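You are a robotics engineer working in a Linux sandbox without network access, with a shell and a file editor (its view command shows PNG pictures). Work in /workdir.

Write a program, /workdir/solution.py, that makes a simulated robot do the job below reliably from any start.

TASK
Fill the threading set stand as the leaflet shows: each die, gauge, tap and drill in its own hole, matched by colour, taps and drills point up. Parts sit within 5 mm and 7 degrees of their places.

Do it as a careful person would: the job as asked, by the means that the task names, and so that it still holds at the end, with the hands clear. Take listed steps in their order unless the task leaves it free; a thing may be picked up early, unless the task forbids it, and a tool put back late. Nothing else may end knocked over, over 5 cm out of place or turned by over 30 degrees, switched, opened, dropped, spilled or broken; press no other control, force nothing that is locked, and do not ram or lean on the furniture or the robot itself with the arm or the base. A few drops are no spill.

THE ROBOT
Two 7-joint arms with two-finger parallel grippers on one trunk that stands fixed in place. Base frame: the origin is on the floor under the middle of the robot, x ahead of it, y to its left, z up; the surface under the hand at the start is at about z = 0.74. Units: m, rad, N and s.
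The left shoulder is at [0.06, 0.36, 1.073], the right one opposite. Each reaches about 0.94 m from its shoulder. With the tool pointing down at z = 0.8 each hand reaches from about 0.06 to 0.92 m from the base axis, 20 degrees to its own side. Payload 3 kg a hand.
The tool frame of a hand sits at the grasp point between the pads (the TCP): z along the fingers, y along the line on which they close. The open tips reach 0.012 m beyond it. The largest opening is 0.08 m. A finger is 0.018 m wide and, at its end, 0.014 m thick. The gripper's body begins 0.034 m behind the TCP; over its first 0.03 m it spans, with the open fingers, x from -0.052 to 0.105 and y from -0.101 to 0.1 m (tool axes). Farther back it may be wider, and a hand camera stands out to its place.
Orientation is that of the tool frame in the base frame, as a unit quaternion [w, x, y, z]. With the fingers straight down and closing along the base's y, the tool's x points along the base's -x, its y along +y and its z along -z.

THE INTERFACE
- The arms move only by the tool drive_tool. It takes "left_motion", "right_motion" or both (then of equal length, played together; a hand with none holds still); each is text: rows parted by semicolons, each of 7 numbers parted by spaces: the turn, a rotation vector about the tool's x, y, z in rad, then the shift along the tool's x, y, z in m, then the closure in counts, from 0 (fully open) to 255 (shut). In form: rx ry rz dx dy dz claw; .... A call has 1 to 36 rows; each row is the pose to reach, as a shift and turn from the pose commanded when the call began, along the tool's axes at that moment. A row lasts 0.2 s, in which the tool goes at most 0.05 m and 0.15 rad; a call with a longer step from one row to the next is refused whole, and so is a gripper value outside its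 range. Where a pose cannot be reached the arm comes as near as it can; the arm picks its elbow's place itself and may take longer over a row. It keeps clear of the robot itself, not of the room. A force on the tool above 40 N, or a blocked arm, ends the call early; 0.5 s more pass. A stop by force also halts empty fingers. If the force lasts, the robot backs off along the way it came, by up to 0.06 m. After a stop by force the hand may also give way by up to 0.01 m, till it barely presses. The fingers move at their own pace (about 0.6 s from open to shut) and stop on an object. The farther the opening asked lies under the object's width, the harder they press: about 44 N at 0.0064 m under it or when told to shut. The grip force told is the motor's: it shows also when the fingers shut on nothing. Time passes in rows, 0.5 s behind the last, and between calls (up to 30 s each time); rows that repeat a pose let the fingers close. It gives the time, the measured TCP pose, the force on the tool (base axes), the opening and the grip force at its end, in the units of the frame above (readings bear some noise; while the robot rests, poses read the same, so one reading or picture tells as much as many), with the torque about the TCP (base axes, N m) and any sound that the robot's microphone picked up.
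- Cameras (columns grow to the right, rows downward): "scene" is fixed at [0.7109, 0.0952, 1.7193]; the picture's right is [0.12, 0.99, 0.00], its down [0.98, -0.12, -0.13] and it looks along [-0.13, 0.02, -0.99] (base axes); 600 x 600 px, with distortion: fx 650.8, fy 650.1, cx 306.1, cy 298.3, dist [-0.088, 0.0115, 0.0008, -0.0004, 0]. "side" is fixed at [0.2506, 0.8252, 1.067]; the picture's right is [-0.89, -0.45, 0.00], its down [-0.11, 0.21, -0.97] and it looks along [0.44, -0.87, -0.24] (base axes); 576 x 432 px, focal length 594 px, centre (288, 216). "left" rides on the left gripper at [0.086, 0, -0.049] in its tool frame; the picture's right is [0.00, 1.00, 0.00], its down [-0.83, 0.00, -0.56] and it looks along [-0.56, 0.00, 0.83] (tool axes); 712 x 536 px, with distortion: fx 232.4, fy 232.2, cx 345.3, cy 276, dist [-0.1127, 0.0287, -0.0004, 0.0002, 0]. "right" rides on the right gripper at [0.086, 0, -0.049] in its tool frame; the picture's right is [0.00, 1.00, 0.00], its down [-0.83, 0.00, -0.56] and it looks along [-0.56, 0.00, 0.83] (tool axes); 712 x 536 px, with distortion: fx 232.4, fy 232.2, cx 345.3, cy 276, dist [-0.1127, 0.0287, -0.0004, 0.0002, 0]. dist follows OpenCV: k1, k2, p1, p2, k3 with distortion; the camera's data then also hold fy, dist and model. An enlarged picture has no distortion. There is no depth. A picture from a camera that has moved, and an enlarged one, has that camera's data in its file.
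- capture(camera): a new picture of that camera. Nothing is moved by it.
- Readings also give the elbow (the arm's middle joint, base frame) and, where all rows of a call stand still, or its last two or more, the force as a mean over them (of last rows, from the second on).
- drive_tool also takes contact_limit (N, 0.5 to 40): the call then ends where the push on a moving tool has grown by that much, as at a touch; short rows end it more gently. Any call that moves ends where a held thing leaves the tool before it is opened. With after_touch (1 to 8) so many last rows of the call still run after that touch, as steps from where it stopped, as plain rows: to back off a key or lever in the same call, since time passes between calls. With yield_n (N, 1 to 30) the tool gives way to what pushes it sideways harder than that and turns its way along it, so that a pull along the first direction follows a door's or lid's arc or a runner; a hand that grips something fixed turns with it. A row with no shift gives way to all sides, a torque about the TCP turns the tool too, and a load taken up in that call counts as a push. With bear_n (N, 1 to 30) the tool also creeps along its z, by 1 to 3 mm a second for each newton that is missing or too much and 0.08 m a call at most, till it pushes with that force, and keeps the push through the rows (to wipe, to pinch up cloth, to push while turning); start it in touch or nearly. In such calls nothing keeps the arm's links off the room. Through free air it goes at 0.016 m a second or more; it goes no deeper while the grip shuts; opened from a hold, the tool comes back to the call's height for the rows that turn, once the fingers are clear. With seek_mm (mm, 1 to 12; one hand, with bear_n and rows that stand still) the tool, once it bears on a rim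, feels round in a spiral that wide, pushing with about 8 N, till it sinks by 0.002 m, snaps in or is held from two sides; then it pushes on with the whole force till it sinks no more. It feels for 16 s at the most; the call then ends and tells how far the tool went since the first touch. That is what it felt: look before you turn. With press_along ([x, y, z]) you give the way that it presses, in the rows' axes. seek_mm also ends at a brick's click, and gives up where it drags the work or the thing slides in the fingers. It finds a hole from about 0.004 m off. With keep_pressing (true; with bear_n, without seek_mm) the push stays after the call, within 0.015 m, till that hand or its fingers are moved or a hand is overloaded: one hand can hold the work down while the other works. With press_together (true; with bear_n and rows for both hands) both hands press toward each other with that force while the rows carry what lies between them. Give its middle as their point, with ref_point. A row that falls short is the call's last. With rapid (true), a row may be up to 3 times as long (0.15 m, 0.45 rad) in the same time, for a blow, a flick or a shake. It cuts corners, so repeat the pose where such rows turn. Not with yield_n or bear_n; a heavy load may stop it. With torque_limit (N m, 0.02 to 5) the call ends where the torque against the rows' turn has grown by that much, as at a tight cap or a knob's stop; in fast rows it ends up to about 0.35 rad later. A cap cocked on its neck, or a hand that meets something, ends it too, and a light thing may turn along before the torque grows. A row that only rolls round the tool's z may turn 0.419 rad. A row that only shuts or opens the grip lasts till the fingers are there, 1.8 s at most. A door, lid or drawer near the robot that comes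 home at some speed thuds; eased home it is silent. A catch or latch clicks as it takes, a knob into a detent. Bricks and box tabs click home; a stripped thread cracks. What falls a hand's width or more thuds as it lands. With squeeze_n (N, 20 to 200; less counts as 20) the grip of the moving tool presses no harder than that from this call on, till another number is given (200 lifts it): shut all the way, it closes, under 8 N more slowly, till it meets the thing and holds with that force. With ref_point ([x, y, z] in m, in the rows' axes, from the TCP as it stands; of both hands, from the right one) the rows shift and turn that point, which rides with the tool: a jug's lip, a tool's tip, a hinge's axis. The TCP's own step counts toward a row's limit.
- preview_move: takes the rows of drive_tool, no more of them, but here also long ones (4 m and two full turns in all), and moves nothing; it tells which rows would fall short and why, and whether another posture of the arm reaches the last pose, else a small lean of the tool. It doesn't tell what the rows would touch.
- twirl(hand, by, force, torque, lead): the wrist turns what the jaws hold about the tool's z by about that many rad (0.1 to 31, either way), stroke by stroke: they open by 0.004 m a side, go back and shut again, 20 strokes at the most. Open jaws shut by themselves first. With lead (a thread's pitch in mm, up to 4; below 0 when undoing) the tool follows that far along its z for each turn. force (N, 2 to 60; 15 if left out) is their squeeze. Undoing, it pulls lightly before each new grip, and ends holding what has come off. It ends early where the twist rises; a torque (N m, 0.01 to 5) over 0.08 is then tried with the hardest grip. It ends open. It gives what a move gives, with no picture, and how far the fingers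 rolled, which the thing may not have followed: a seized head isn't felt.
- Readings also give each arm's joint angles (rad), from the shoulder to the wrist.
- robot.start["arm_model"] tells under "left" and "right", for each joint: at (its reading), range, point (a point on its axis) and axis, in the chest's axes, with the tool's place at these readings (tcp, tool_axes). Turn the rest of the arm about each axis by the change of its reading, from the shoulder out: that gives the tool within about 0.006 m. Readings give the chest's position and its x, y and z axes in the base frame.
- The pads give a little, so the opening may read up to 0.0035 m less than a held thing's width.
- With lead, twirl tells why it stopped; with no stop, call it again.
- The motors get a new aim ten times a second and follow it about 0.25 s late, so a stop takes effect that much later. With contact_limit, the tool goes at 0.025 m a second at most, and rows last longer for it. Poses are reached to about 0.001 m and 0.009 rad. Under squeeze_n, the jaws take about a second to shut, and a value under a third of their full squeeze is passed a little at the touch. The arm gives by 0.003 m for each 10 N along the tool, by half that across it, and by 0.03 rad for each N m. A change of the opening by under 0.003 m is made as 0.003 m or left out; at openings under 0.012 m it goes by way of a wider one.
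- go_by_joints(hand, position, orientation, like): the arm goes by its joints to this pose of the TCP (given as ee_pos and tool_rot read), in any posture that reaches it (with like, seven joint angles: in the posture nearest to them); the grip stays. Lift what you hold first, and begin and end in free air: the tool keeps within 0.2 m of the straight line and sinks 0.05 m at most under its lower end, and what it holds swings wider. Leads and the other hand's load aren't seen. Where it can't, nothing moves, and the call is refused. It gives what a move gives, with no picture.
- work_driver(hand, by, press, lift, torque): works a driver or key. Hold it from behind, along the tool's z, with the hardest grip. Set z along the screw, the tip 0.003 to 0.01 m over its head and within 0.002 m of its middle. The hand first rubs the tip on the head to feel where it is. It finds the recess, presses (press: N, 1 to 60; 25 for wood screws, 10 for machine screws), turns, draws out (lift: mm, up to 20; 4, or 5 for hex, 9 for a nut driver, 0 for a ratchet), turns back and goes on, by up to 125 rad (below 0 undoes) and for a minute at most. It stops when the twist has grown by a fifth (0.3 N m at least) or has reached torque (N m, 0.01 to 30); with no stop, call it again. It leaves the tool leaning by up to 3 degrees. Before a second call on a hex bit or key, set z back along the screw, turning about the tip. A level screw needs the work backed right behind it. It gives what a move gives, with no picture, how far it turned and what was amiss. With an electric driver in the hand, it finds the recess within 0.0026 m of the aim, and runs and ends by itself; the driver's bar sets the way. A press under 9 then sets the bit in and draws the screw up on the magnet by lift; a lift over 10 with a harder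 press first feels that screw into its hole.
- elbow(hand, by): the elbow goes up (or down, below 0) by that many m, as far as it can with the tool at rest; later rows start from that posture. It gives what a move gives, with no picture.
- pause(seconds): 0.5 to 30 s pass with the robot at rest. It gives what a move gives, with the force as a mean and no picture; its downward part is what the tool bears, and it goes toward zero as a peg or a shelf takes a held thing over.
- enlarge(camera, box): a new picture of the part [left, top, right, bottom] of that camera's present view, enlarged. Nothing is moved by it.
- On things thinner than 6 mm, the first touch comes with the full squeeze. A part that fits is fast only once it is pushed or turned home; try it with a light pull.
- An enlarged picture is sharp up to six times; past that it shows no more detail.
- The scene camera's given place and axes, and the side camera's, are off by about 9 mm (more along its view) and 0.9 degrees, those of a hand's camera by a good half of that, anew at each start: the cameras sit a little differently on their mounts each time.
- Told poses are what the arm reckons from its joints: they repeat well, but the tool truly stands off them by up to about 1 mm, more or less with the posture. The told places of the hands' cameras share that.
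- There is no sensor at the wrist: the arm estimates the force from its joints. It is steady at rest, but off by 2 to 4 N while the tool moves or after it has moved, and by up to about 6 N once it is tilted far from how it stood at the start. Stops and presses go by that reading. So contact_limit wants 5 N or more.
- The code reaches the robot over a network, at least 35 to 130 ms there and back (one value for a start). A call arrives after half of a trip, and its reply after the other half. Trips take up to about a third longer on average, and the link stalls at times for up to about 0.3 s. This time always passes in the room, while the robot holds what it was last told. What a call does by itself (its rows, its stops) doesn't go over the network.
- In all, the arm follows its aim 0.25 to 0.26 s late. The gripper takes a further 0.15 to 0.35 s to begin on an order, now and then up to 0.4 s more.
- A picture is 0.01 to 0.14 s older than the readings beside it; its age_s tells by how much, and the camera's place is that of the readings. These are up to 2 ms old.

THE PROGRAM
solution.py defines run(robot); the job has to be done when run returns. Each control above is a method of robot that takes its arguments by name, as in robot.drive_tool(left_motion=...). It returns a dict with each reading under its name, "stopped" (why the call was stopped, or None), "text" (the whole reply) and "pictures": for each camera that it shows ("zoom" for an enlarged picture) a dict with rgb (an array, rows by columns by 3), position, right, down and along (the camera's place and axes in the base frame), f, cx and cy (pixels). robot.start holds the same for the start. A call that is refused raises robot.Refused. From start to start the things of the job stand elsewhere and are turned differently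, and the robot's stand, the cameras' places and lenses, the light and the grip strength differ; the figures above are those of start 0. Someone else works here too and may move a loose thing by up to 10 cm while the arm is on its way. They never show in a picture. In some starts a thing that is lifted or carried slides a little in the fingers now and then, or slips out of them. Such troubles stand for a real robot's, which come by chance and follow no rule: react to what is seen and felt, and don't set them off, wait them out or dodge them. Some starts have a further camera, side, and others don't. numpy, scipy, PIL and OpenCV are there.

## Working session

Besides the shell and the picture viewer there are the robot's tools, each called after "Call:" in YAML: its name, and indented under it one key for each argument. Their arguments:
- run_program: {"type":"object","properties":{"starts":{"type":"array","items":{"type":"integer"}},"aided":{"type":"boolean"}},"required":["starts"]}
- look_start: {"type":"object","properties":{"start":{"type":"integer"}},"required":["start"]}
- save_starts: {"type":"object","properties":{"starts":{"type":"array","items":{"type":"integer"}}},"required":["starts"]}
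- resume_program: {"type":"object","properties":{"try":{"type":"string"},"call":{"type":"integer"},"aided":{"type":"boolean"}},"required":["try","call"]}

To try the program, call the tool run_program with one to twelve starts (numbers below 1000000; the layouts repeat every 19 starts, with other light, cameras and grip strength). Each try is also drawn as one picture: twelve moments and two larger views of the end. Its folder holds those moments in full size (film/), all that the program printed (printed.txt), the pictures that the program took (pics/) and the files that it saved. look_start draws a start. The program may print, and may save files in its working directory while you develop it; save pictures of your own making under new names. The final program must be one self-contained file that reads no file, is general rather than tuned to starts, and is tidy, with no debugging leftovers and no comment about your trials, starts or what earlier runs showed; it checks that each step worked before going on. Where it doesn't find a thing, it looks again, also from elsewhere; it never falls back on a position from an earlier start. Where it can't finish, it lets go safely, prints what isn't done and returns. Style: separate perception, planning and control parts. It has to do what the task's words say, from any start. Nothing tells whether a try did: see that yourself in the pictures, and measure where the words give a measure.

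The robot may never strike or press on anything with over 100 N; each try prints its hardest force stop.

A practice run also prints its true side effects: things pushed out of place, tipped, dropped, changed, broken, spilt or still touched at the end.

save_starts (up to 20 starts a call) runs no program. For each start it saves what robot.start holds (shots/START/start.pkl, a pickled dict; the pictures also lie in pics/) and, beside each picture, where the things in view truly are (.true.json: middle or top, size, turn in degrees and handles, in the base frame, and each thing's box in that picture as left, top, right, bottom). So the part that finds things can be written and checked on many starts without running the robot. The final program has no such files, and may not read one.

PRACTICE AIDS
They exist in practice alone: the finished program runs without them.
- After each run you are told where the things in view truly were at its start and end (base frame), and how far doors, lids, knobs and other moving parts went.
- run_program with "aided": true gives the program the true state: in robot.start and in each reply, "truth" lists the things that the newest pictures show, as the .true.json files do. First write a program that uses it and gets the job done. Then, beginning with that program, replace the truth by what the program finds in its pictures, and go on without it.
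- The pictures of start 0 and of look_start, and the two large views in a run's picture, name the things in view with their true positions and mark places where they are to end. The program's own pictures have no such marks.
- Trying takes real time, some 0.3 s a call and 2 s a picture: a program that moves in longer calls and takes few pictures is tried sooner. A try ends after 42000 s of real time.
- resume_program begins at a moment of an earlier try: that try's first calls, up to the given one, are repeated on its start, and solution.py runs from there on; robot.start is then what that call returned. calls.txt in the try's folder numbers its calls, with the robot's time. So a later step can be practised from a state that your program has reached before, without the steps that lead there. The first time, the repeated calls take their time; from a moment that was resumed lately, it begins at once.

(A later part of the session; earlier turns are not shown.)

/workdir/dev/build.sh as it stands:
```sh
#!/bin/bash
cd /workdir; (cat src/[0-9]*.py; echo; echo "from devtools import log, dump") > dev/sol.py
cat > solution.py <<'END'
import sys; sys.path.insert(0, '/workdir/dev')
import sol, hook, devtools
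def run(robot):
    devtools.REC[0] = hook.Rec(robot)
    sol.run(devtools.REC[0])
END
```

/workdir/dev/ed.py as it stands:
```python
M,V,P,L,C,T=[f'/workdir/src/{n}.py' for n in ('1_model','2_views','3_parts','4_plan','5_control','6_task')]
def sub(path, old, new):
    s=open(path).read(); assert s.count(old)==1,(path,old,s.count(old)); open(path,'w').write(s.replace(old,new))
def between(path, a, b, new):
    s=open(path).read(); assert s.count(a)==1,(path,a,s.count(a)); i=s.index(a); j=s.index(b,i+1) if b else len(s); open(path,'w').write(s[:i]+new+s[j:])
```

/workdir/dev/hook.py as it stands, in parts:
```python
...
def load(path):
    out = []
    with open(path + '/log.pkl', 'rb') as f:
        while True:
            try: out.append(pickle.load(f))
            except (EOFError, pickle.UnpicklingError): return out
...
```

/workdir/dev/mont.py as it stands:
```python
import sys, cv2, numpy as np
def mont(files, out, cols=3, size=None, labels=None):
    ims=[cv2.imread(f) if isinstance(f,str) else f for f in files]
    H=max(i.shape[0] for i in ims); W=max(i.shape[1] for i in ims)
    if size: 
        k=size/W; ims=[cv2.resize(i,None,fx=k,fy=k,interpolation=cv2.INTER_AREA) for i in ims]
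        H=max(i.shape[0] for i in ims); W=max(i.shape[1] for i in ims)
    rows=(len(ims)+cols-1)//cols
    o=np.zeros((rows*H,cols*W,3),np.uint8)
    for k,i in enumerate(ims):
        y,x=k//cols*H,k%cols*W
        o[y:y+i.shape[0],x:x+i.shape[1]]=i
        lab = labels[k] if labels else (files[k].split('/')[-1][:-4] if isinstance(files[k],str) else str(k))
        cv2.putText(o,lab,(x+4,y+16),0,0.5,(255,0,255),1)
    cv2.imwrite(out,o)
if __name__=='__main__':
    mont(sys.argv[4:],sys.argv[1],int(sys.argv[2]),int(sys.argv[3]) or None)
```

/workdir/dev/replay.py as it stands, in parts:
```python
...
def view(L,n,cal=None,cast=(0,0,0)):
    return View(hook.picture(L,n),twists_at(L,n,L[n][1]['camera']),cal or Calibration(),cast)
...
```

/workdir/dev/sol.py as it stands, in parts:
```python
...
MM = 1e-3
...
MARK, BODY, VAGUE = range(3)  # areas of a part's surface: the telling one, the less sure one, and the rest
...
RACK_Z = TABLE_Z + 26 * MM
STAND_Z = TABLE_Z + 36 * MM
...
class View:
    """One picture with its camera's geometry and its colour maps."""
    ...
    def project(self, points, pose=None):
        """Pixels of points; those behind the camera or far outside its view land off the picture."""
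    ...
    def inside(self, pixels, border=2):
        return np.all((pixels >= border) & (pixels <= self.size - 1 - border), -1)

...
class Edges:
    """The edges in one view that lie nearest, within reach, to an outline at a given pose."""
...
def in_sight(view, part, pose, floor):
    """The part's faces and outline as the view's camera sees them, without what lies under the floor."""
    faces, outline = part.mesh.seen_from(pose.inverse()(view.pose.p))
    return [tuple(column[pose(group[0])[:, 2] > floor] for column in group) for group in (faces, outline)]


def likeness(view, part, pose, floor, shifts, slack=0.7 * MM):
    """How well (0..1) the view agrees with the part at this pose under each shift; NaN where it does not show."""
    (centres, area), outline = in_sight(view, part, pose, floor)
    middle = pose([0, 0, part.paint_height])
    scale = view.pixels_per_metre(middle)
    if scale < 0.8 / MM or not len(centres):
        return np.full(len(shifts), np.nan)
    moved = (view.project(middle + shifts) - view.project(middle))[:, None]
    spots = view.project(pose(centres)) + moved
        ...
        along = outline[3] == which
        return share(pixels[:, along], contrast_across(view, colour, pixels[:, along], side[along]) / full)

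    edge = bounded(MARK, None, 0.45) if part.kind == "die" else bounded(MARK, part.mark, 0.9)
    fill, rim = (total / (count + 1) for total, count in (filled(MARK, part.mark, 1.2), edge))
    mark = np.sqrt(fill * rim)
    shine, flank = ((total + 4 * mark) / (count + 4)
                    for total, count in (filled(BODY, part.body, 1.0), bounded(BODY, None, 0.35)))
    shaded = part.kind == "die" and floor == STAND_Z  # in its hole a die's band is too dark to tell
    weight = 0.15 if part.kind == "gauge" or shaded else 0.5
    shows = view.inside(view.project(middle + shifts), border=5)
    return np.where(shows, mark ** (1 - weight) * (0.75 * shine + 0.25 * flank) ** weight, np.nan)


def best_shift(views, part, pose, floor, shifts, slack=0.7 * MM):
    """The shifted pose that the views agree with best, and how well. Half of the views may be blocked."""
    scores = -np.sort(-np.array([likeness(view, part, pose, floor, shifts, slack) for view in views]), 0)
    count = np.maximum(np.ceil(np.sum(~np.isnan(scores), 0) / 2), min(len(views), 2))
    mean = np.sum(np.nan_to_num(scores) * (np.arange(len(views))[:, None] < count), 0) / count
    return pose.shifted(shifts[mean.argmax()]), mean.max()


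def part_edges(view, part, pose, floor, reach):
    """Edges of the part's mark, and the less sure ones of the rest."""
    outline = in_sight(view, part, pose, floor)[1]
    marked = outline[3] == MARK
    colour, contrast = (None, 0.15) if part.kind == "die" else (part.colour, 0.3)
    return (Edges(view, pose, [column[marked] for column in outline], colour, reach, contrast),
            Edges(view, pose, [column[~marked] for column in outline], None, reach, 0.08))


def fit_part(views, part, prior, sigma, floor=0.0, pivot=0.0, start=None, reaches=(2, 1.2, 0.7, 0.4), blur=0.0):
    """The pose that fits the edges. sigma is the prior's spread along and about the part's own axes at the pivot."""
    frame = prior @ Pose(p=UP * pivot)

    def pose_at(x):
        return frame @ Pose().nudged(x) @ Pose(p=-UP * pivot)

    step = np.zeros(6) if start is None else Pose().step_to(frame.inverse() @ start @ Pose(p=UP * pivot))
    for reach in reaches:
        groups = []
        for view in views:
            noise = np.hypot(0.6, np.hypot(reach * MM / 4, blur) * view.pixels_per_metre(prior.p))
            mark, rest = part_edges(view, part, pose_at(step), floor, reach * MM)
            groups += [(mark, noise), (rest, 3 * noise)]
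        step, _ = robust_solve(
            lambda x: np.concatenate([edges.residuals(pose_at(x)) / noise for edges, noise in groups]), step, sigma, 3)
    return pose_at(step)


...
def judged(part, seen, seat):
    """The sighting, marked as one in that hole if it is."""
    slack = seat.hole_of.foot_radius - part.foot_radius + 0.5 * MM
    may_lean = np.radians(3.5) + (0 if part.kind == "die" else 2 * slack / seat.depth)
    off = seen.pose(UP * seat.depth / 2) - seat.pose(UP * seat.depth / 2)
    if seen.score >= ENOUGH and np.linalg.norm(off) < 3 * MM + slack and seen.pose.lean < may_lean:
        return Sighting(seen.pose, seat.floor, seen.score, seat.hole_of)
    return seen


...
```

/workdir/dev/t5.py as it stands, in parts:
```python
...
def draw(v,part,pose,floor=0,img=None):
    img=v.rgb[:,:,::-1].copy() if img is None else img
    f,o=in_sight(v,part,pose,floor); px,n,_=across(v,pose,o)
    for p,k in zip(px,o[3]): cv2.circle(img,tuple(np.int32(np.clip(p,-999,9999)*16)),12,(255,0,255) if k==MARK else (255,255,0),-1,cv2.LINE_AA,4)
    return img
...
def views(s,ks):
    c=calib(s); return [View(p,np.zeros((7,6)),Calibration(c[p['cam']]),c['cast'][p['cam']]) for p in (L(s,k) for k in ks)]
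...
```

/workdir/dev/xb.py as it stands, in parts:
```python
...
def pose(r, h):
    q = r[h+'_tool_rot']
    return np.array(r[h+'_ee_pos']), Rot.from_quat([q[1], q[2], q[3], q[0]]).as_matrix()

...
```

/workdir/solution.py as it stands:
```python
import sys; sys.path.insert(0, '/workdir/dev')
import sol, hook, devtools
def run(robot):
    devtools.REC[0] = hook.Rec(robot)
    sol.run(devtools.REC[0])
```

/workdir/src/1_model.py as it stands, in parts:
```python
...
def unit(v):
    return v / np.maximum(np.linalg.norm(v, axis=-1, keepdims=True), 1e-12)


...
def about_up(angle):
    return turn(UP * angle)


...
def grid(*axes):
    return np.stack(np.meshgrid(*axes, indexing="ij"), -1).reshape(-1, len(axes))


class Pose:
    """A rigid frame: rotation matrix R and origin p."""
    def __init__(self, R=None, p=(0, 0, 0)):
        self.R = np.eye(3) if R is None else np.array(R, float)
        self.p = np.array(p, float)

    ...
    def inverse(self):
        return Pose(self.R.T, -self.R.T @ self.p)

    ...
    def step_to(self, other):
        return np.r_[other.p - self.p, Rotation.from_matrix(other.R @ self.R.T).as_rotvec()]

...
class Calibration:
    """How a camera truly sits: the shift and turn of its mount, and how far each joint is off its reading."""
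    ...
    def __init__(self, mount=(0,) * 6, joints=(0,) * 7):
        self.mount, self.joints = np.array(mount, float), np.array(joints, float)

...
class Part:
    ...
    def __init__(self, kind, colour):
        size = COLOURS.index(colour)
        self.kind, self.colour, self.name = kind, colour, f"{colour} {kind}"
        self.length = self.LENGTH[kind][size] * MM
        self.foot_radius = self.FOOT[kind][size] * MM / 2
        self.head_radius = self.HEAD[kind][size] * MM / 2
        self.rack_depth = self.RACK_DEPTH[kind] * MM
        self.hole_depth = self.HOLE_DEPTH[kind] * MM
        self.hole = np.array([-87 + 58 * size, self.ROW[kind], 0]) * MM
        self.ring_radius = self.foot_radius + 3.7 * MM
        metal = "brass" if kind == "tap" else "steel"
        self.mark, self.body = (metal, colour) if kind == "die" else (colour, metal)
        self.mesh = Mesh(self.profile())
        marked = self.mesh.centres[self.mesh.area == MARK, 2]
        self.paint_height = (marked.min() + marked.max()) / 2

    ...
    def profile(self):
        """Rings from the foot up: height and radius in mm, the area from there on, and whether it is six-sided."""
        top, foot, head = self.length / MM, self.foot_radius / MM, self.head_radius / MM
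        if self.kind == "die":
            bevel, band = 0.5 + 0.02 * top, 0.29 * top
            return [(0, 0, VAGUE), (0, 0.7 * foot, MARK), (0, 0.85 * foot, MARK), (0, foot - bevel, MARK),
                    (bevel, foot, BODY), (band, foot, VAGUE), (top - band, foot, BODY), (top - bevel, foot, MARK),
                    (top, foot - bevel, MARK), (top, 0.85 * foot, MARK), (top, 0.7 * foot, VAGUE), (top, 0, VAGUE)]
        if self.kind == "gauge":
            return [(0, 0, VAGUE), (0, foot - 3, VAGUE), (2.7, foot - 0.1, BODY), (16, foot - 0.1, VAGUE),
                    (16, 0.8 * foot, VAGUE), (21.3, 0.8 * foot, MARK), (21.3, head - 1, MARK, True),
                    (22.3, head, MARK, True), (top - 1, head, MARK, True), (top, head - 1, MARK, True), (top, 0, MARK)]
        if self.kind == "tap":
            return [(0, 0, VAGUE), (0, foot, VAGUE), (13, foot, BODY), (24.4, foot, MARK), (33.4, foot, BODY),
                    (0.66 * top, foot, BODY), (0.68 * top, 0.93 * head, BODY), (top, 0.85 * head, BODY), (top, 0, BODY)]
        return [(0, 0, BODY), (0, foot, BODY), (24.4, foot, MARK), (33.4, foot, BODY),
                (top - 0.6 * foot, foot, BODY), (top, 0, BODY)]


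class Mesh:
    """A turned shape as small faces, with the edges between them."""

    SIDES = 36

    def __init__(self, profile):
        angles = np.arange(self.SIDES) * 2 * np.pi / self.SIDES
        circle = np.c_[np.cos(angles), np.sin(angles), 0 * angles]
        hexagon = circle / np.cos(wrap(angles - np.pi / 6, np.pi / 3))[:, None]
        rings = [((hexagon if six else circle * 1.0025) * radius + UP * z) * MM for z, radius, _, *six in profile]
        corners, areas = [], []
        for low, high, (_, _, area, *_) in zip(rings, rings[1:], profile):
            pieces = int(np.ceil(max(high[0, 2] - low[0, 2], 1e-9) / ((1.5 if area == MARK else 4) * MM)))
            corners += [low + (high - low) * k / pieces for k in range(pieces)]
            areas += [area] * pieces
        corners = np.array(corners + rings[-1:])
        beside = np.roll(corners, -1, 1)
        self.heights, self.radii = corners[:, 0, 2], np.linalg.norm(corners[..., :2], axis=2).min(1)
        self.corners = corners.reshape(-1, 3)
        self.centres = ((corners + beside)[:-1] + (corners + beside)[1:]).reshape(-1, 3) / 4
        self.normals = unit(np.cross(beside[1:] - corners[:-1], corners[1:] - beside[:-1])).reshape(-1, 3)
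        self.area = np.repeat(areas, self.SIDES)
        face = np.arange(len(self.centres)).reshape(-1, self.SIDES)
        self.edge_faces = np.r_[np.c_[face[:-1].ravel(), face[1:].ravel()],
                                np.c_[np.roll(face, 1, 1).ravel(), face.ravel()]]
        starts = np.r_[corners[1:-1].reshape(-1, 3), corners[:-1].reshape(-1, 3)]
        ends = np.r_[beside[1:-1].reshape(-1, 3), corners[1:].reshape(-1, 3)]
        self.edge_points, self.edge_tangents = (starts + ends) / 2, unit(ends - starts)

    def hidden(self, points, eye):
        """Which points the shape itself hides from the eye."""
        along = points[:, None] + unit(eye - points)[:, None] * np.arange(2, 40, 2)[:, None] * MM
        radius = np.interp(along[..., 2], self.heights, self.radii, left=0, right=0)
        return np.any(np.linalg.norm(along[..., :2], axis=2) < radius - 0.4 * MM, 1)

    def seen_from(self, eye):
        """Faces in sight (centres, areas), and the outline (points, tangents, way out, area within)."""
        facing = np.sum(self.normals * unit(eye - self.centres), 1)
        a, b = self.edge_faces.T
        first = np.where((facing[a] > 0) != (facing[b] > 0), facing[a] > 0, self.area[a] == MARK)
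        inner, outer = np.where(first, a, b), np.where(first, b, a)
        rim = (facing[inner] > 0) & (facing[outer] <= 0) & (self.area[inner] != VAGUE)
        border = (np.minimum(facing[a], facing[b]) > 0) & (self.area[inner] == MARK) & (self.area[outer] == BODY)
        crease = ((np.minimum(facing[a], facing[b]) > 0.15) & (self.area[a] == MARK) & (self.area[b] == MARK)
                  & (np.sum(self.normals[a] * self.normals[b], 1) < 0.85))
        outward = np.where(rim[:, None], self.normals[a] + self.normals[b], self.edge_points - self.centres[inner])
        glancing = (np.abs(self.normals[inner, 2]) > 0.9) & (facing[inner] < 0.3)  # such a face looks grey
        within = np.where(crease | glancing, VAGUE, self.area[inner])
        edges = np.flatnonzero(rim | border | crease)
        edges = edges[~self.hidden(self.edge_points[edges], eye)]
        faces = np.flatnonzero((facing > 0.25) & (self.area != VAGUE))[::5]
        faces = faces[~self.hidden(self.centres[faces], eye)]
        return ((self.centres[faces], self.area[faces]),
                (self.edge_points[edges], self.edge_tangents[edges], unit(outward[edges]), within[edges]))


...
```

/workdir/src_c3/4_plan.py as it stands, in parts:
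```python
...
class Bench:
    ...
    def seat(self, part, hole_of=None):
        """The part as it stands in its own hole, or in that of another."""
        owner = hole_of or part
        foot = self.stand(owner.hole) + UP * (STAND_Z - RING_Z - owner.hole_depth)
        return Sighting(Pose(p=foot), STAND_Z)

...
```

```bash
cd /workdir && cp -r src src_c5 && wc -l runs/013_start1/dev.txt && head -150 runs/013_start1/dev.txt | cut -c1-150
```

```text
472 runs/013_start1/dev.txt
[43 32s] mount left [ 3.31 -5.31 -1.92  2.53 -3.33 -3.97] 4.3 [630.15  15.28 776.6 ] 2.8974
[74 57s] mount right [ 0.33 -5.85 -5.33 -1.29  6.43  1.75] 1.3 [631.11  14.04 776.6 ] 2.9051
[74 68s] found 0.58 0.66 0.84 0.71 0.99 0.87 0.92 0.83 0.72 0.70 0.73 0.71 0.81 0.71 0.77 0.86
[139 142s] found 0.64 0.66 0.84 0.71 0.99 0.87 0.92 0.83 0.72 0.70 0.73 0.71 0.81 0.71 0.77 0.86
[140 148s] leg green die right 0.3 tilt 0 
[143 151s] hover 0.91 [ 0.36  0.41  0.02  0.24 -0.41  0.  ]
[148 157s] grasp 0.0447 0.89 [ -0.18   0.49   0.4   -0.2  -10.5   -0.  ]
[152 163s] high 0.85 [ 0.09 -0.08  0.12  0.11 -6.36  0.  ]
[155 166s]   off [ -0.61  -0.48 -11.82] lean [-3.31 -2.45] 0.83 9 [-0.2   0.25  1.27]
[158 168s]   off [ 0.24 -0.42 -7.34] lean [-2.43 -2.97] 0.85 9 [-0.02 -0.11  0.79]
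[161 171s]   off [-0.36  0.59 -3.41] lean [-0.26 -3.27] 0.87 9 [-0.22  0.12  2.05]
[163 173s] sunk green die 4.6 [0.7 0.8 1.6]
[167 177s] placed 0.81 [ 0.04  0.12  0.02 13.86  0.15]
[170 180s] leg yellow die left 1.2 tilt 1 
[174 185s] hover 0.87 [ 5.47  1.03 -0.03 -0.15  0.08  0.  ]
[175 185s] leg yellow die left 3.2 tilt 1 
[178 187s] hover 0.86 [ 0.03  0.23 -0.02 -0.17  0.04  0.  ]
[183 192s] grasp 0.0235 0.88 [  0.6    2.49  -0.97 -10.42 -16.98   0.  ]
[187 198s] high 0.87 [ 1.25  0.01 -0.84 -1.59 -7.98 -0.  ]
[190 201s]   off [  2.49   1.63 -10.65] lean [12.58  1.01] 0.85 9 [-0.05 -0.15 -1.16]
[193 204s]   off [-0.75  0.52 -6.35] lean [2.4 3.4] 0.87 9 [ 0.08  0.12 -3.32]
[196 206s]   off [ 0.33 -0.54 -4.3 ] lean [1.19 1.33] 0.86 9 [-0.18  0.23  1.56]
[198 209s] sunk yellow die 2.0 [ 0.1 -0.4  1. ]
[202 212s] placed 0.74 [   0.7    -0.14    2.48 -130.71  122.27]
[202 212s] TROUBLE yellow die it is not seen where it was put
[245 244s] mount left [ 2.89 -5.53 -2.58  1.73 -3.22 -2.19] 4.3 [629.08  15.11 776.6 ] 2.8964
[276 267s] mount right [ 0.2  -5.85 -5.21 -1.09  6.61  1.81] 0.7 [631.1  14.1 776.6] 2.9051
[276 274s] found 0.65 0.70 0.80 - 0.98 0.87 0.90 0.88 0.67 0.72 0.74 0.71 0.80 0.81 0.80 0.82
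[302 304s] STOPPED left [ -15.68   43.93   -0.8    -1.84   -0.89 -685.53] None
[332 337s] found 0.65 0.70 0.80 - 0.98 0.87 0.90 0.88 0.67 0.72 0.74 0.71 0.80 0.81 0.80 0.82
[343 352s] STOPPED left [ -5.27 -92.35   1.3    0.84   4.44 503.34] None
[346 353s] STOPPED left [  44.31  -37.51    2.3    -1.41    6.26 -577.73] None
[349 356s] STOPPED left [  10.12   12.23    2.5     3.74    6.34 -703.65] None
[389 392s] STOPPED right [  10.33  -30.96   18.2    -5.23    3.57 -190.01] None
[392 394s] STOPPED right [ 60.01 -84.8   18.2    1.65   4.33 905.54] None
[395 395s] STOPPED right [  29.02 -124.54   14.6     6.95    4.1  1627.59] None
[415 414s] found 0.65 0.70 0.80 0.58 0.98 0.87 0.90 0.88 0.67 0.72 0.74 0.71 0.80 0.81 0.80 0.82
[415 414s]   at yellow die [721.67  49.24 780.2 ] [-0.08 -0.06  1.  ] 0.0
[415 417s] NO WAY green die
[417 420s] leg yellow die left 0.0 tilt 1 
[420 423s] hover 0.65 [ 5.05  6.01  0.   -0.04 -0.05 -0.01]
[421 423s] leg yellow die left 0.0 tilt 1 
[424 425s] hover 0.7 [ 0.37  0.71  0.05  0.08 -0.03  0.  ]
[429 428s] grasp 0.0 0.62 [ -2.86   0.54  -0.7  -11.76  -2.49   0.  ]
[431 429s] TROUBLE yellow die the fingers did not get hold of it
[473 454s] mount left [ 2.31 -5.62 -4.4  -2.69 -1.99 -9.06] 5.8 [629.54  18.37 776.6 ] 2.9065
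[504 474s] mount right [ 0.31 -5.97 -5.25 -0.9   6.64  1.59] 1.0 [630.96  14.18 776.6 ] 2.9056
[504 485s] found 0.61 0.58 0.69 0.60 0.95 0.86 0.92 0.85 0.64 0.60 0.65 0.71 0.78 0.80 0.73 0.72
[541 518s] found 0.67 0.74 0.69 0.68 0.95 0.86 0.92 0.85 0.64 0.77 0.65 0.71 0.78 0.80 0.73 0.72
[541 518s]   at yellow die [726.53  47.21 773.86] [ 0.16 -0.13  0.98] 0.776
[541 518s] NO WAY yellow die
[542 518s] leg blue die left 0.5 tilt 0 
[545 521s] hover 0.89 [ 0.96 -0.66  0.02  0.05  0.02  0.  ]
[550 525s] grasp 0.0288 0.91 [-0.57  1.78  0.99  5.82 -5.32  0.  ]
[554 530s] high 0.86 [  0.14   0.23   0.19   0.95 -12.91  -0.  ]
[557 533s]   off [ 3.75  0.2  -9.13] lean [15.08  3.89] 0.83 13 [-0.33  0.22  3.39]
[560 535s]   off [-0.01 -0.78 -7.15] lean [-2.77 -0.69] 0.85 12 [-0.29  0.2   2.02]
[563 537s]   off [ 0.37 -0.12 -4.5 ] lean [-2.79 -3.93] 0.85 9 [-0.26  0.12  2.07]
[565 540s] sunk blue die 2.3 [-1.3 -0.8  3.6]
[569 544s] placed 0.8 [  0.36   0.26   2.47 124.65 110.81]
[569 544s] TROUBLE blue die it is not seen where it was put
[613 572s] mount left [ 4.11 -6.   -4.21 -0.2  -7.47 -2.84] 4.1 [628.73  16.59 776.6 ] 2.8953
[645 593s] mount right [ 0.48 -5.98 -5.35 -0.97  6.37  2.31] 0.8 [631.1   14.07 776.6 ] 2.9046
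[645 603s] found 0.61 0.65* 0.69 0.61 0.98 0.81 0.92 0.86 0.66 0.66 0.75 0.72 0.82 0.82 0.78 0.84
[664 623s] found 0.66 0.65* 0.69 0.65* 0.98 0.81 0.92 0.86 0.66 0.66 0.75 0.72 0.82 0.82 0.78 0.84
[665 623s] leg red die left 0.2 tilt 0 
[668 626s] hover 0.86 [ 1.27 -2.66  0.03  0.03  0.07  0.  ]
[673 630s] grasp 0.0372 0.88 [  0.13   2.3    1.12 -20.6   -0.28  -0.  ]
[677 635s] high 0.89 [ -0.66   0.59   0.79  15.56 -11.67  -0.  ]
[680 638s]   off [  3.29   1.27 -10.69] lean [-12.31  21.58] 0.86 13 [-0.42  0.4  -2.99]
[683 640s]   off [ 0.32  0.16 -6.84] lean [ 2.53 -1.33] 0.85 13 [-0.04  0.07  0.27]
[686 642s]   off [ 0.36  0.09 -4.03] lean [-0.81 -4.78] 0.87 13 [-0.19  0.    5.04]
[688 644s] sunk red die 2.4 [0.4 0.2 0.7]
[692 648s] placed 0.76 [ -1.1    0.52   2.45 -61.32  85.38]
[692 648s] TROUBLE red die it is not seen where it was put
[736 673s] mount left [ 3.02 -4.8  -2.12  2.23 -2.73 -5.94] 3.8 [630.72  15.48 776.6 ] 2.899
[768 694s] mount right [ 0.55 -5.89 -5.37 -0.95  5.81  2.79] 0.8 [631.06  14.14 776.6 ] 2.904
[768 708s] found 0.62 0.64* 0.55 0.46 0.98 0.84 0.93 0.91 0.73 0.69 0.73 0.74 0.82 0.80 0.75 0.85
[787 729s] found 0.68 0.64* 0.64 0.70* 0.98 0.84 0.93 0.91 0.73 0.69 0.73 0.74 0.82 0.80 0.75 0.85
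[788 729s] leg red die left 0.6 tilt 3 
[791 731s] hover 0.7 [-0.11  0.18 -0.01 -0.09  0.12 -0.01]
[796 735s] grasp 0.0372 0.62 [ -0.41   1.63   0.27 -13.96   1.41   0.  ]
[800 740s] high 0.87 [-1.45  0.45 -0.9  -6.06 70.2  -0.  ]
[803 742s]   off [  3.84   1.01 -10.44] lean [-33.59 -67.35] 0.87 14 [-0.13 -0.2   8.86]
[806 745s]   off [ 0.36 -0.7  -7.44] lean [-6.56 -7.55] 0.89 14 [-0.21  0.18  4.38]
[809 747s]   off [ 0.02  0.26 -3.53] lean [ -4.63 -11.01] 0.88 14 [-0.07 -0.07  1.99]
[811 749s] sunk red die 4.1 [ 0.8 -0.7  0.8]
[815 752s] placed 0.72 [ -2.96   0.98   2.55   0.03 149.33]
[815 752s] TROUBLE red die it is not seen where it was put
[857 779s] mount left [ 3.41 -5.03 -1.94  2.87 -4.22 -2.75] 4.6 [630.1   15.46 776.6 ] 2.8956
[889 800s] mount right [ 0.43 -5.74 -5.28 -1.02  6.25  2.37] 1.0 [631.27  14.43 776.6 ] 2.904
[889 812s] found 0.63 0.62 0.59 0.58 0.98 0.87 0.91 0.86 0.72 0.71 0.75 0.70 0.82 0.81 0.74 0.83
[899 828s] found 0.63 0.62 0.63 0.71* 0.98 0.87 0.91 0.86 0.72 0.71 0.75 0.70 0.82 0.81 0.74 0.83
[899 828s]   at yellow die [728.28  46.89 766.38] [ 0. -0.  1.] 0.766
[899 829s] NO WAY blue die
[899 829s] NO WAY red die
[901 838s] leg red gauge right 1.3 tilt 10 
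[905 842s] hover 0.95 [ -0.88   0.39   0.09  -1.41   0.62 -55.36]
[910 846s] grasp 0.0161 0.99 [-2.66  0.27  1.49 -2.71 22.96 -6.1 ]
[915 854s] high 0.98 [-0.28 -0.02  0.29 -0.08 -3.25 -3.05]
[916 855s] STOPPED right [-1.23 -1.94 10.59 -4.11 -2.09  2.25] None
[921 862s] high 0.99 [ 0.17  0.1  -0.47  1.89  5.47 -2.31]
[925 864s]   off [ -0.47   0.77 -11.49] lean [14.32 15.53] 0.99 16 [-0.02  0.16  4.26]
[929 867s]   off [ 0.42 -0.14 -7.28] lean [2.37 0.96] 0.99 16 [-0.15 -0.18  4.82]
[933 871s]   off [ 0.1  -0.52 -2.82] lean [ 1.02 -1.21] 0.99 16 [ 0.12  0.14 -2.61]
[935 873s] sunk red gauge 1.1 [ 1.1 -1.2  1.8]
[939 876s]   off [ -0.28  -0.53 -11.88] lean [ 2.67 -2.57] 0.99 16 [ 0.08 -0.02 -0.45]
[943 881s]   off [ 0.66  0.34 -7.18] lean [ 0.69 -5.96] 0.99 16 [ 0.02  0.09 -3.7 ]
[947 884s]   off [-0.07 -0.32 -3.47] lean [ 3.97 -4.01] 0.99 16 [-0.14 -0.03  3.75]
[949 887s] sunk red gauge 0.2 [ 0.6 -1.1  2. ]
[953 890s]   off [ -0.01   0.3  -10.54] lean [ 2.63 -4.9 ] 0.99 16 [ 0.05 -0.01 -1.78]
[957 893s]   off [ 0.11  0.23 -7.3 ] lean [ 3.29 -4.25] 0.99 16 [ 0.13 -0.01  0.48]
[961 896s]   off [-0.12  0.61 -3.81] lean [ 3.44 -3.4 ] 0.99 16 [-0.06 -0.01  1.13]
[963 898s] sunk red gauge 0.1 [ 0.4 -0.9  1.9]
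[967 901s]   off [ -0.43  -0.24 -10.68] lean [ 2.   -4.23] 0.99 16 [ 0.    0.06 -1.33]
[971 904s]   off [-0.45 -0.37 -7.29] lean [ 1.17 -4.82] 0.99 16 [ 0.03  0.13 -1.2 ]
[975 907s]   off [ 0.68 -0.08 -3.57] lean [-0.15 -6.49] 0.99 16 [-0.08 -0.05 -1.81]
[977 911s] sunk red gauge 19.9 [ 0.6 -3.   2.7]
[978 913s] TROUBLE red gauge the arm was stopped on its way
[1021 939s] mount left [ 3.87 -4.68 -3.    3.13 -6.57  0.79] 4.0 [629.55  14.56 776.6 ] 2.8912
[1052 959s] mount right [ 0.56 -5.75 -5.31 -1.19  5.7   2.56] 0.4 [631.33  14.37 776.6 ] 2.9035
[1052 973s] found 0.63 0.63* 0.57 0.54 0.98 0.87 0.87 0.83 0.63 0.68 0.75 0.65 0.83 0.71 0.72 0.81
[1062 990s] found 0.63 0.63* 0.60* 0.68 0.98 0.87 0.87 0.83 0.63 0.68 0.75 0.65 0.83 0.71 0.72 0.81
[1062 990s]   at yellow die [721.62  49.09 779.67] [-0.04 -0.16  0.99] 0.0
[1064 993s] leg red gauge right 1.5 tilt -10 
[1067 996s] hover 0.94 [ 0.75 -0.32  0.36  0.56  1.44 24.18]
[1072 1000s] grasp 0.0161 0.91 [-0.44  0.66 -0.29  1.36 -5.77  4.32]
[1077 1007s] high 0.92 [ 0.16 -0.22 -0.02 -2.96  3.31  0.17]
[1081 1010s]   off [ -0.26  -1.36 -12.16] lean [-13.3    0.35] 0.93 16 [  0.71  -0.26 -13.96]
[1085 1013s]   off [-0.21  0.13 -7.32] lean [2.33 4.25] 0.92 16 [-0.22  0.18  2.72]
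[1089 1017s]   off [-0.03  0.23 -3.8 ] lean [-2.01  1.97] 0.92 16 [-0.02  0.14 -3.51]
[1091 1020s] sunk red gauge 20.0 [-0.2 -0.4  3.2]
[1095 1023s] placed 0.93 [ -0.53  -4.27   0.13 -57.78  20.63]
[1095 1023s] TROUBLE red gauge it is not seen where it was put
[1138 1051s] mount left [ 3.32 -5.8  -2.78  1.57 -3.85 -1.7 ] 5.2 [628.93  15.27 776.6 ] 2.895
[1170 1071s] mount right [ 0.34 -5.91 -5.27 -1.13  6.32  1.98] 0.6 [631.17  14.44 776.6 ] 2.9042
[1170 1085s] found 0.60* 0.57* 0.60* 0.53 0.99 0.86 0.83* 0.88 0.68 0.72 0.74 0.65 0.78 0.73 0.77 0.82
[1181 1100s] STOPPED left [  3.8    7.05   0.7   -7.58   3.25 -52.6 ] None
[1198 1113s] found 0.64* 0.63 0.64 0.72* 0.99 0.86 0.83* 0.88 0.68 0.72 0.74 0.65 0.78 0.73 0.77 0.82
[1198 1113s]   at red gauge [602.9   24.51 755.69] [-0.01 -0.01  1.  ] 0.776
[1198 1113s]   at yellow die [727.46  42.93 771.09] [-0.02  0.    1.  ] 0.776
[1198 1113s]   at blue die [669.09  60.57 773.6 ] [ 0.11 -0.11  0.99] 0.776
[1200 1115s] leg blue gauge right 0.7 tilt -10 
[1203 1118s] hover 0.94 [ 0.49  0.33  0.14  0.06  1.37 56.27]
[1208 1122s] grasp 0.0141 0.91 [ -0.12   0.38  -0.87  -0.42  -1.27 -14.39]
[1213 1129s] high 0.89 [ -1.64  -0.08   0.1    0.04  40.82 -21.98]
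[1217 1132s]   off [  0.17   1.77 -11.83] lean [46.08 26.32] 0.89 15 [-0.21  0.19  9.61]
[1221 1136s]   off [-0.36  0.11 -7.03] lean [7.15 3.49] 0.89 15 [-0.45 -0.1  13.28]
[1225 1139s]   off [-0.55  0.42 -3.95] lean [15.61  6.92] 0.9 15 [-0.34  0.06  8.42]
[1227 1142s] sunk blue gauge 1.0 [ 0.7 -1.7  3.8]
```

```bash
cd /workdir && ls dev; cat dev/replay.py dev/t22.py dev/t12.py
```

```text
__pycache__
build.sh
cal0.pkl
cal11.pkl
cal18.pkl
cal27.pkl
cal29.pkl
cal3.pkl
cal36.pkl
cal4.pkl
devtools.py
dv.py
ed.py
held_013_start1.pkl
hook.py
kin.pkl
m1.py
m2.py
m3.py
mont.py
o1.txt
o2.txt
replay.py
showlog.py
sol.py
sol_old.py
t0.py
t1.py
t10.py
t11.py
t12.py
t13.py
t14.py
t15.py
t16.py
t17.py
t18.py
t19.py
t2.py
t20.py
t21.py
t22.py
t23.py
t24.py
t25.py
t26.py
t27.py
t28.py
t29.py
t3.py
t30.py
t4.py
t5.py
t6.py
t7.py
t8.py
t9.py
truth.py
xb.py
"""Rebuild the views of a recorded survey."""
import hook,re
from sol import *
np.set_printoptions(precision=2, suppress=True, linewidth=200)
def twists_at(L,n,hand):
    if hand not in HANDS: return np.zeros((7,6))
    r=next(L[k][2] for k in range(n,-1,-1) if hand+'_joint angles' in L[k][2])
    return joint_twists(L[0][2]['arm_model'][hand],Pose(np.transpose(r['chest axes']),r['chest position']),r[hand+'_joint angles'])
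def view(L,n,cal=None,cast=(0,0,0)):
    return View(hook.picture(L,n),twists_at(L,n,L[n][1]['camera']),cal or Calibration(),cast)
def survey_ends(run):
    return sorted({int(m[1]) for m in (re.match(r'\[(\d+) .*mount right',l) for l in open(f'/workdir/runs/{run}/dev.txt')) if m})
def survey(L,end):
    caps=[n for n in range(end,max(end-110,0),-1) if L[n][0]=='capture'][:9][::-1]
    sc=caps[0]; assert L[sc][1]['camera']=='scene',caps
    whole=view(L,sc); rough,_=search_stand(whole,(.65,0),(.3,.4),np.radians(np.arange(0,360,2)))
    sv=view(L,sc+1); ss,_=fit_stand([sv],rough,shift=.02); St=level(ss)
    S={h:[] for h in HANDS}; cast={'scene':colour_cast(sv,ss)}
    for n in caps[1:]:
        h=L[n][1]['camera']; w=view(L,n); v=view(L,n+1)
        rough,_=search_stand(w,St.p[:2],(.05,.05),St.yaw+np.radians(np.arange(-5,5.1,1)))
        p,rings=fit_stand([v],rough,shift=.02)
        if rings>=7: S[h].append((v,v.pose.inverse()@p)); cast[h]=colour_cast(v,p)
    St,cal,miss=calibrate(S,{h:Calibration() for h in HANDS},St)
    cal['scene']=Calibration(Pose().step_to(sv.told.inverse()@St@ss.inverse()@sv.pose))
    V=[view(L,n,cal[L[n][1]['camera']],cast[L[n][1]['camera']]) for n in range(sc,end+1) if L[n][0]=='enlarge' and L[n-1][0]!='capture']
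    return St,V,cal,miss,find_leaflet(view(L,sc,cal['scene'],cast['scene']),St)
import sys,time
from replay import *
run=sys.argv[1]; L=hook.load('/workdir/runs/'+run); ends=survey_ends(run); print(ends)
for k in map(int,sys.argv[2:]):
    St,V,cal,miss,leaf=survey(L,ends[k])
    print(ends[k],len(V),'miss',round(miss*1000,2),St.p*1000,round(St.yaw,4),cal['left'].mount*1000,cal['left'].joints*1000)
    S=Search(V,St.p[:2]-[.45,.55],St.p[:2]+[.4,.55],St,leaf); out=[S.at_its_hole(p) for p in PARTS]
    print('  score',' '.join('%.2f%s'%(s.score,' *'[s.hole_of is p]) for p,s in zip(PARTS,out)))
    print('  lean ',' '.join('%4.1f '%np.degrees(s.pose.lean) for s in out))
    print('  off  ',' '.join('%4.1f '%(1000*np.linalg.norm(s.pose.p-seat_in(St,p).pose.p)) for p,s in zip(PARTS,out)))
from t5 import *
for s in map(int,sys.argv[1:]):
    V=views(s,[k for k in range(28) if k not in (0,4,7,10,13,16,19,22,25)]); St=Pose(*calib(s)['stand']); t=time.time()
    v=views(s,[0])[0]; F=find_leaflet(v,St)
    S=Search(V,St.p[:2]-[0.35,0.45],St.p[:2]+[0.3,0.45],St,F); out=[]
    found=S.find({p:[] for p in PARTS})
    for p in PARTS:
        P,fl=tpose(s,p); f=found.get(p)
        if f is None: out.append(p.name+' none'); continue
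        e=P.step_to(f.pose)
        out.append('%.2f'%f.score+(' %s %s %s'%(p.name,e[:3]*1000,f.pose.axis) if np.linalg.norm(e[:3])>0.002 else '')+('(%d)'%np.degrees(wrap(e[5],np.pi/3)) if p.kind=='gauge' else ''))
    print(s,round(time.time()-t,1),' '.join(out),F.p[0].round(3),flush=True)
```

```bash
cd /workdir/dev && cat > e1.py <<'EOF'
from ed import *
sub(M, """        self.mark, self.body = (metal, colour) if kind == "die" else (colour, metal)
        self.mesh = Mesh(self.profile())
""", """        self.mark, self.body, self.paint = (metal, colour, BODY) if kind == "die" else (colour, metal, MARK)
        self.mesh = Mesh(self.profile(), self.paint)
""")
sub(M, "(0, 0.85 * foot, MARK), (0, foot - bevel, MARK),", "(0, 0.85 * foot, MARK), (0, foot - bevel, VAGUE),")
sub(M, '''    """A turned shape as small faces, with the edges between them."""''', '''    """A turned shape as small faces, with the edges between them, each listed once from either side."""''')
sub(M, "    def __init__(self, profile):", "    def __init__(self, profile, paint):")
between(M, "        self.edge_faces = np.r_[np.c_[face[:-1]", "    def hidden(", '''        pairs = np.r_[np.c_[face[:-1].ravel(), face[1:].ravel()], np.c_[np.roll(face, 1, 1).ravel(), face.ravel()]]
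        self.inner, self.outer = np.r_[pairs, pairs[:, ::-1]].T
        starts = np.concatenate([corners[1:-1], corners[:-1]] * 2).reshape(-1, 3)
        ends = np.concatenate([beside[1:-1], corners[1:]] * 2).reshape(-1, 3)
        self.edge_points, self.edge_tangents = (starts + ends) / 2, unit(ends - starts)
        within, beyond = self.area[self.inner], self.area[self.outer]
        self.border = (within == MARK) & (beyond == BODY) | (within == paint) & (beyond != paint)
        bent = np.sum(self.normals[self.inner] * self.normals[self.outer], 1) < 0.85
        self.crease = bent & (within == MARK) & (beyond == MARK) & (self.inner < self.outer)

''')
between(M, "        a, b = self.edge_faces.T", "        glancing =", '''        inner, outer = self.inner, self.outer
        rim = (facing[inner] > 0) & (facing[outer] <= 0) & (self.area[inner] != VAGUE)
        border = self.border & (np.minimum(facing[inner], facing[outer]) > 0)
        crease = self.crease & (np.minimum(facing[inner], facing[outer]) > 0.15)
        outward = np.where(rim[:, None], self.normals[inner] + self.normals[outer],
                           self.edge_points - self.centres[inner])
''')
sub(P, '''    shaded = part.kind == "die" and floor == STAND_Z  # in its hole a die's band is too dark to tell
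    weight = 0.15 if part.kind == "gauge" or shaded else 0.5
    shows = view.inside(view.project(middle + shifts), border=5)
    return np.where(shows, mark ** (1 - weight) * (0.75 * shine + 0.25 * flank) ** weight, np.nan)
''', '''    weight = 0.15 if part.kind == "gauge" or shaded(part, floor) else 0.5
    score = mark ** (1 - weight) * (0.75 * shine + 0.25 * flank) ** weight
    shows = view.inside(view.project(middle + shifts), border=5)
    return np.where(shows, score ** 2 if part.kind == "die" else score, np.nan)  # any bare disc is half a die
''')
sub(P, '''def likeness(''', '''def shaded(part, floor):
    """In a hole of the stand, a die's paint is too dark to tell."""
    return part.kind == "die" and floor == STAND_Z


def likeness(''')
between(P, "def part_edges(", "def fit_part(", '''def part_edges(view, part, pose, floor, reach):
    """Groups of the part's edges, each with its noise in proportion to that of the paint's edges."""
    outline = in_sight(view, part, pose, floor)[1]
    painted = outline[3] == part.paint
    telling = (outline[3] == MARK) & ~painted
    groups = [(painted & (not shaded(part, floor)), part.colour, 0.3, 1), (telling, None, 0.15, DIE_NOISE[0]),
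              (~painted & ~telling, None, 0.08, 3)]
    return [(Edges(view, pose, [column[which] for column in outline], colour, reach, contrast), noise)
            for which, colour, contrast, noise in groups]
DIE_NOISE = [1.5]

''')
sub(P, '''            mark, rest = part_edges(view, part, pose_at(step), floor, reach * MM)
            groups += [(mark, noise), (rest, 3 * noise)]
''', '''            groups += [(edges, noise * factor)
                       for edges, factor in part_edges(view, part, pose_at(step), floor, reach * MM)]
''')
sub(P, '''    may_lean = np.radians(3.5) + (0 if part.kind == "die" else 2 * slack / seat.depth)''', '''    may_lean = np.radians(5) if part.kind == "die" else np.radians(3.5) + 2 * slack / seat.depth''')
EOF
python3 e1.py && bash build.sh && cat > t31.py <<'EOF'
import sys,dv,pickle,os,sol
from replay import *
D=pickle.load(open('held_013_start1.pkl','rb'))
def fit(views,part,prior,tool,floor,sx,sz,sw,blur):
    grip = prior.inverse()(tool.p)[2]
    shifts = grid(np.arange(-1, 1.1, 1) * MM, [0], np.arange(-5, 2.1, 0.33) * sz) @ prior.R.T
    start, _ = best_shift(views[:1], part, prior, floor, shifts, 1.0 * MM)
    return fit_part(views, part, prior, [sx,.7*MM,sz,.01,sw,0.05 if part.kind == "gauge" else 1e-4], floor, grip, start, blur=blur)
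for k,d,pics,R,p in D:
    part=dv.BY[d['part']]; tool=Pose(R,p)
    if part.kind!='die': break
    V=[]
    for pic,(cR,cp,cast) in zip(pics,d['cams']):
        v=View({**pic,'rgb':cv2.imdecode(pic['jpg'],1)},np.zeros((7,6)),Calibration(),cast); v.pose=Pose(cR,cp); V.append(v)
    if k==0:
        A=[]
        for dn in (1,1.5,3,100):
            sol.DIE_NOISE[0]=dn
            a=fit(V[1:],part,Pose(p=[*d['pose'][1][:2],d['floor']-(part.rack_depth if d['floor']==RACK_Z else part.hole_depth)])@Pose(about_up(Pose(*d['pose']).yaw)),tool,d['floor'],2*MM,.05*MM,.003,.3*MM)
            A.append(V[0].pose.inverse()@a)
        print('grasp',[np.round(Pose().step_to(A[0].inverse()@a)[[0,2,4]]*1000,1) for a in A])
        continue
    if k==2: continue
    out=[]
    for incam,dn in zip(A,(1,1.5,3,100)):
        sol.DIE_NOISE[0]=dn; prior=V[0].pose@incam
        f=fit(V[1:],part,prior,tool,0,.3*MM,.3*MM,.01,.3*MM)
        out.append('%5.1f%5.1f%4.0f '%tuple(Pose().step_to(prior.inverse()@f)[[0,2,4]]*1000)+'%.2f|'%best_shift(V[1:2],part,f,0,np.zeros((1,3)))[1])
    print(d['n'],part.name.ljust(12),k,*out)
EOF
python3 t31.py
```

```text
grasp [array([0., 0., 0.]), array([-0.1, -0. ,  2.6]), array([-0.2, -0. ,  5. ]), array([-0.2, -0.1,  6. ])]
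152 green die    1   0.0  0.2  -9 0.92|   0.1  0.2 -11 0.92|   0.2  0.2 -11 0.92|   0.2  0.1  -9 0.92|
161 green die    4  -0.2  0.3  -8 0.93|  -0.1  0.3  -9 0.92|  -0.1  0.2  -7 0.93|  -0.0  0.1  -3 0.93|
grasp [array([0., 0., 0.]), array([-0. , -0. , -0.3]), array([-0.1, -0. , -0.6]), array([-0.1, -0. , -0.7])]
554 blue die     1  -0.2  0.1   8 0.69|  -0.2  0.1  10 0.69|  -0.2  0.1   9 0.69|  -0.2  0.1   8 0.69|
563 blue die     4  -0.5  0.1  21 0.74|  -0.5  0.1  20 0.73|  -0.5  0.1  18 0.73|  -0.5  0.1  17 0.73|
grasp [array([0., 0., 0.]), array([-0. , -0. , -0.2]), array([-0. , -0. , -0.5]), array([-0. , -0. , -0.7])]
677 red die      1  -0.5  0.9 -22 0.92|  -0.4  0.7 -15 0.90|  -0.3  0.1   8 0.68|  -0.3  0.1   9 0.68|
686 red die      4  -0.5  1.0 -23 0.94|  -0.4  0.8 -16 0.94|  -0.4  0.1  12 0.68|  -0.4  0.1  12 0.68|
grasp [array([0., 0., 0.]), array([-0.1, -0. ,  3.2]), array([-0.3, -0. ,  6. ]), array([-2.3, -0. ,  7. ])]
800 red die      1  -0.3  0.4 -28 0.91|  -0.3  0.2 -24 0.90|  -0.2 -0.1  -9 0.80|   1.0  0.7 -11 0.89|
809 red die      4  -0.5  0.3 -25 0.95|  -0.5  0.2 -21 0.95|  -0.4 -0.1  -4 0.78|   0.8  0.7  -7 0.95|
```

```bash
cd /workdir/dev && cat > t32.py <<'EOF'
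import sys,dv,pickle,os,sol
from replay import *
from mont import mont
D=pickle.load(open('held_013_start1.pkl','rb'))
ims=[];labs=[]
for k,d,pics,R,p in D:
    part=dv.BY[d['part']]; tool=Pose(R,p)
    if d['n'] not in (161,563,686): continue
    V=[]
    for pic,(cR,cp,cast) in zip(pics,d['cams']):
        v=View({**pic,'rgb':cv2.imdecode(pic['jpg'],1)},np.zeros((7,6)),Calibration(),cast); v.pose=Pose(cR,cp); V.append(v)
    prior=Pose(*d['pose']); grip=prior.inverse()(tool.p)[2]
    f=fit_part(V[1:], part, prior, [2*MM,2*MM,2*MM,.01,.05,1e-4], 0, grip, blur=.2*MM)
    print(d['n'],best_shift(V[1:2],part,prior,0,np.zeros((1,3)))[1],best_shift(V[1:2],part,f,0,np.zeros((1,3)))[1],Pose().step_to(prior.inverse()@f)*1000, f.axis*1000, (tool.inverse()@f).p*1000)
    ims+= [V[1].rgb[:,:,::-1].copy(),dv.draw(V[1],part,f)]; labs+=['',str(d['n'])]
mont(ims,'/workdir/v/a.png',2,None,labs)
EOF
python3 t32.py
```

```text
161 0.9096603918140371 0.9115456822497158 [ 0.03 -0.02 -0.07 -1.02  2.07  0.  ] [   2.44    1.89 1000.  ] [-0.04  0.32 17.08]
563 0.9353065858673109 0.9368441611922391 [-0.04 -0.05  0.05 -2.18 -0.43 -0.  ] [  5.6   -1.33 999.98] [ 0.57  2.09 13.45]
686 0.9244988357092957 0.9358715256547512 [ 0.17 -0.02 -0.18 -1.12  2.75 -0.  ] [  7.72  -1.21 999.97] [ 1.26  2.72 13.97]
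```

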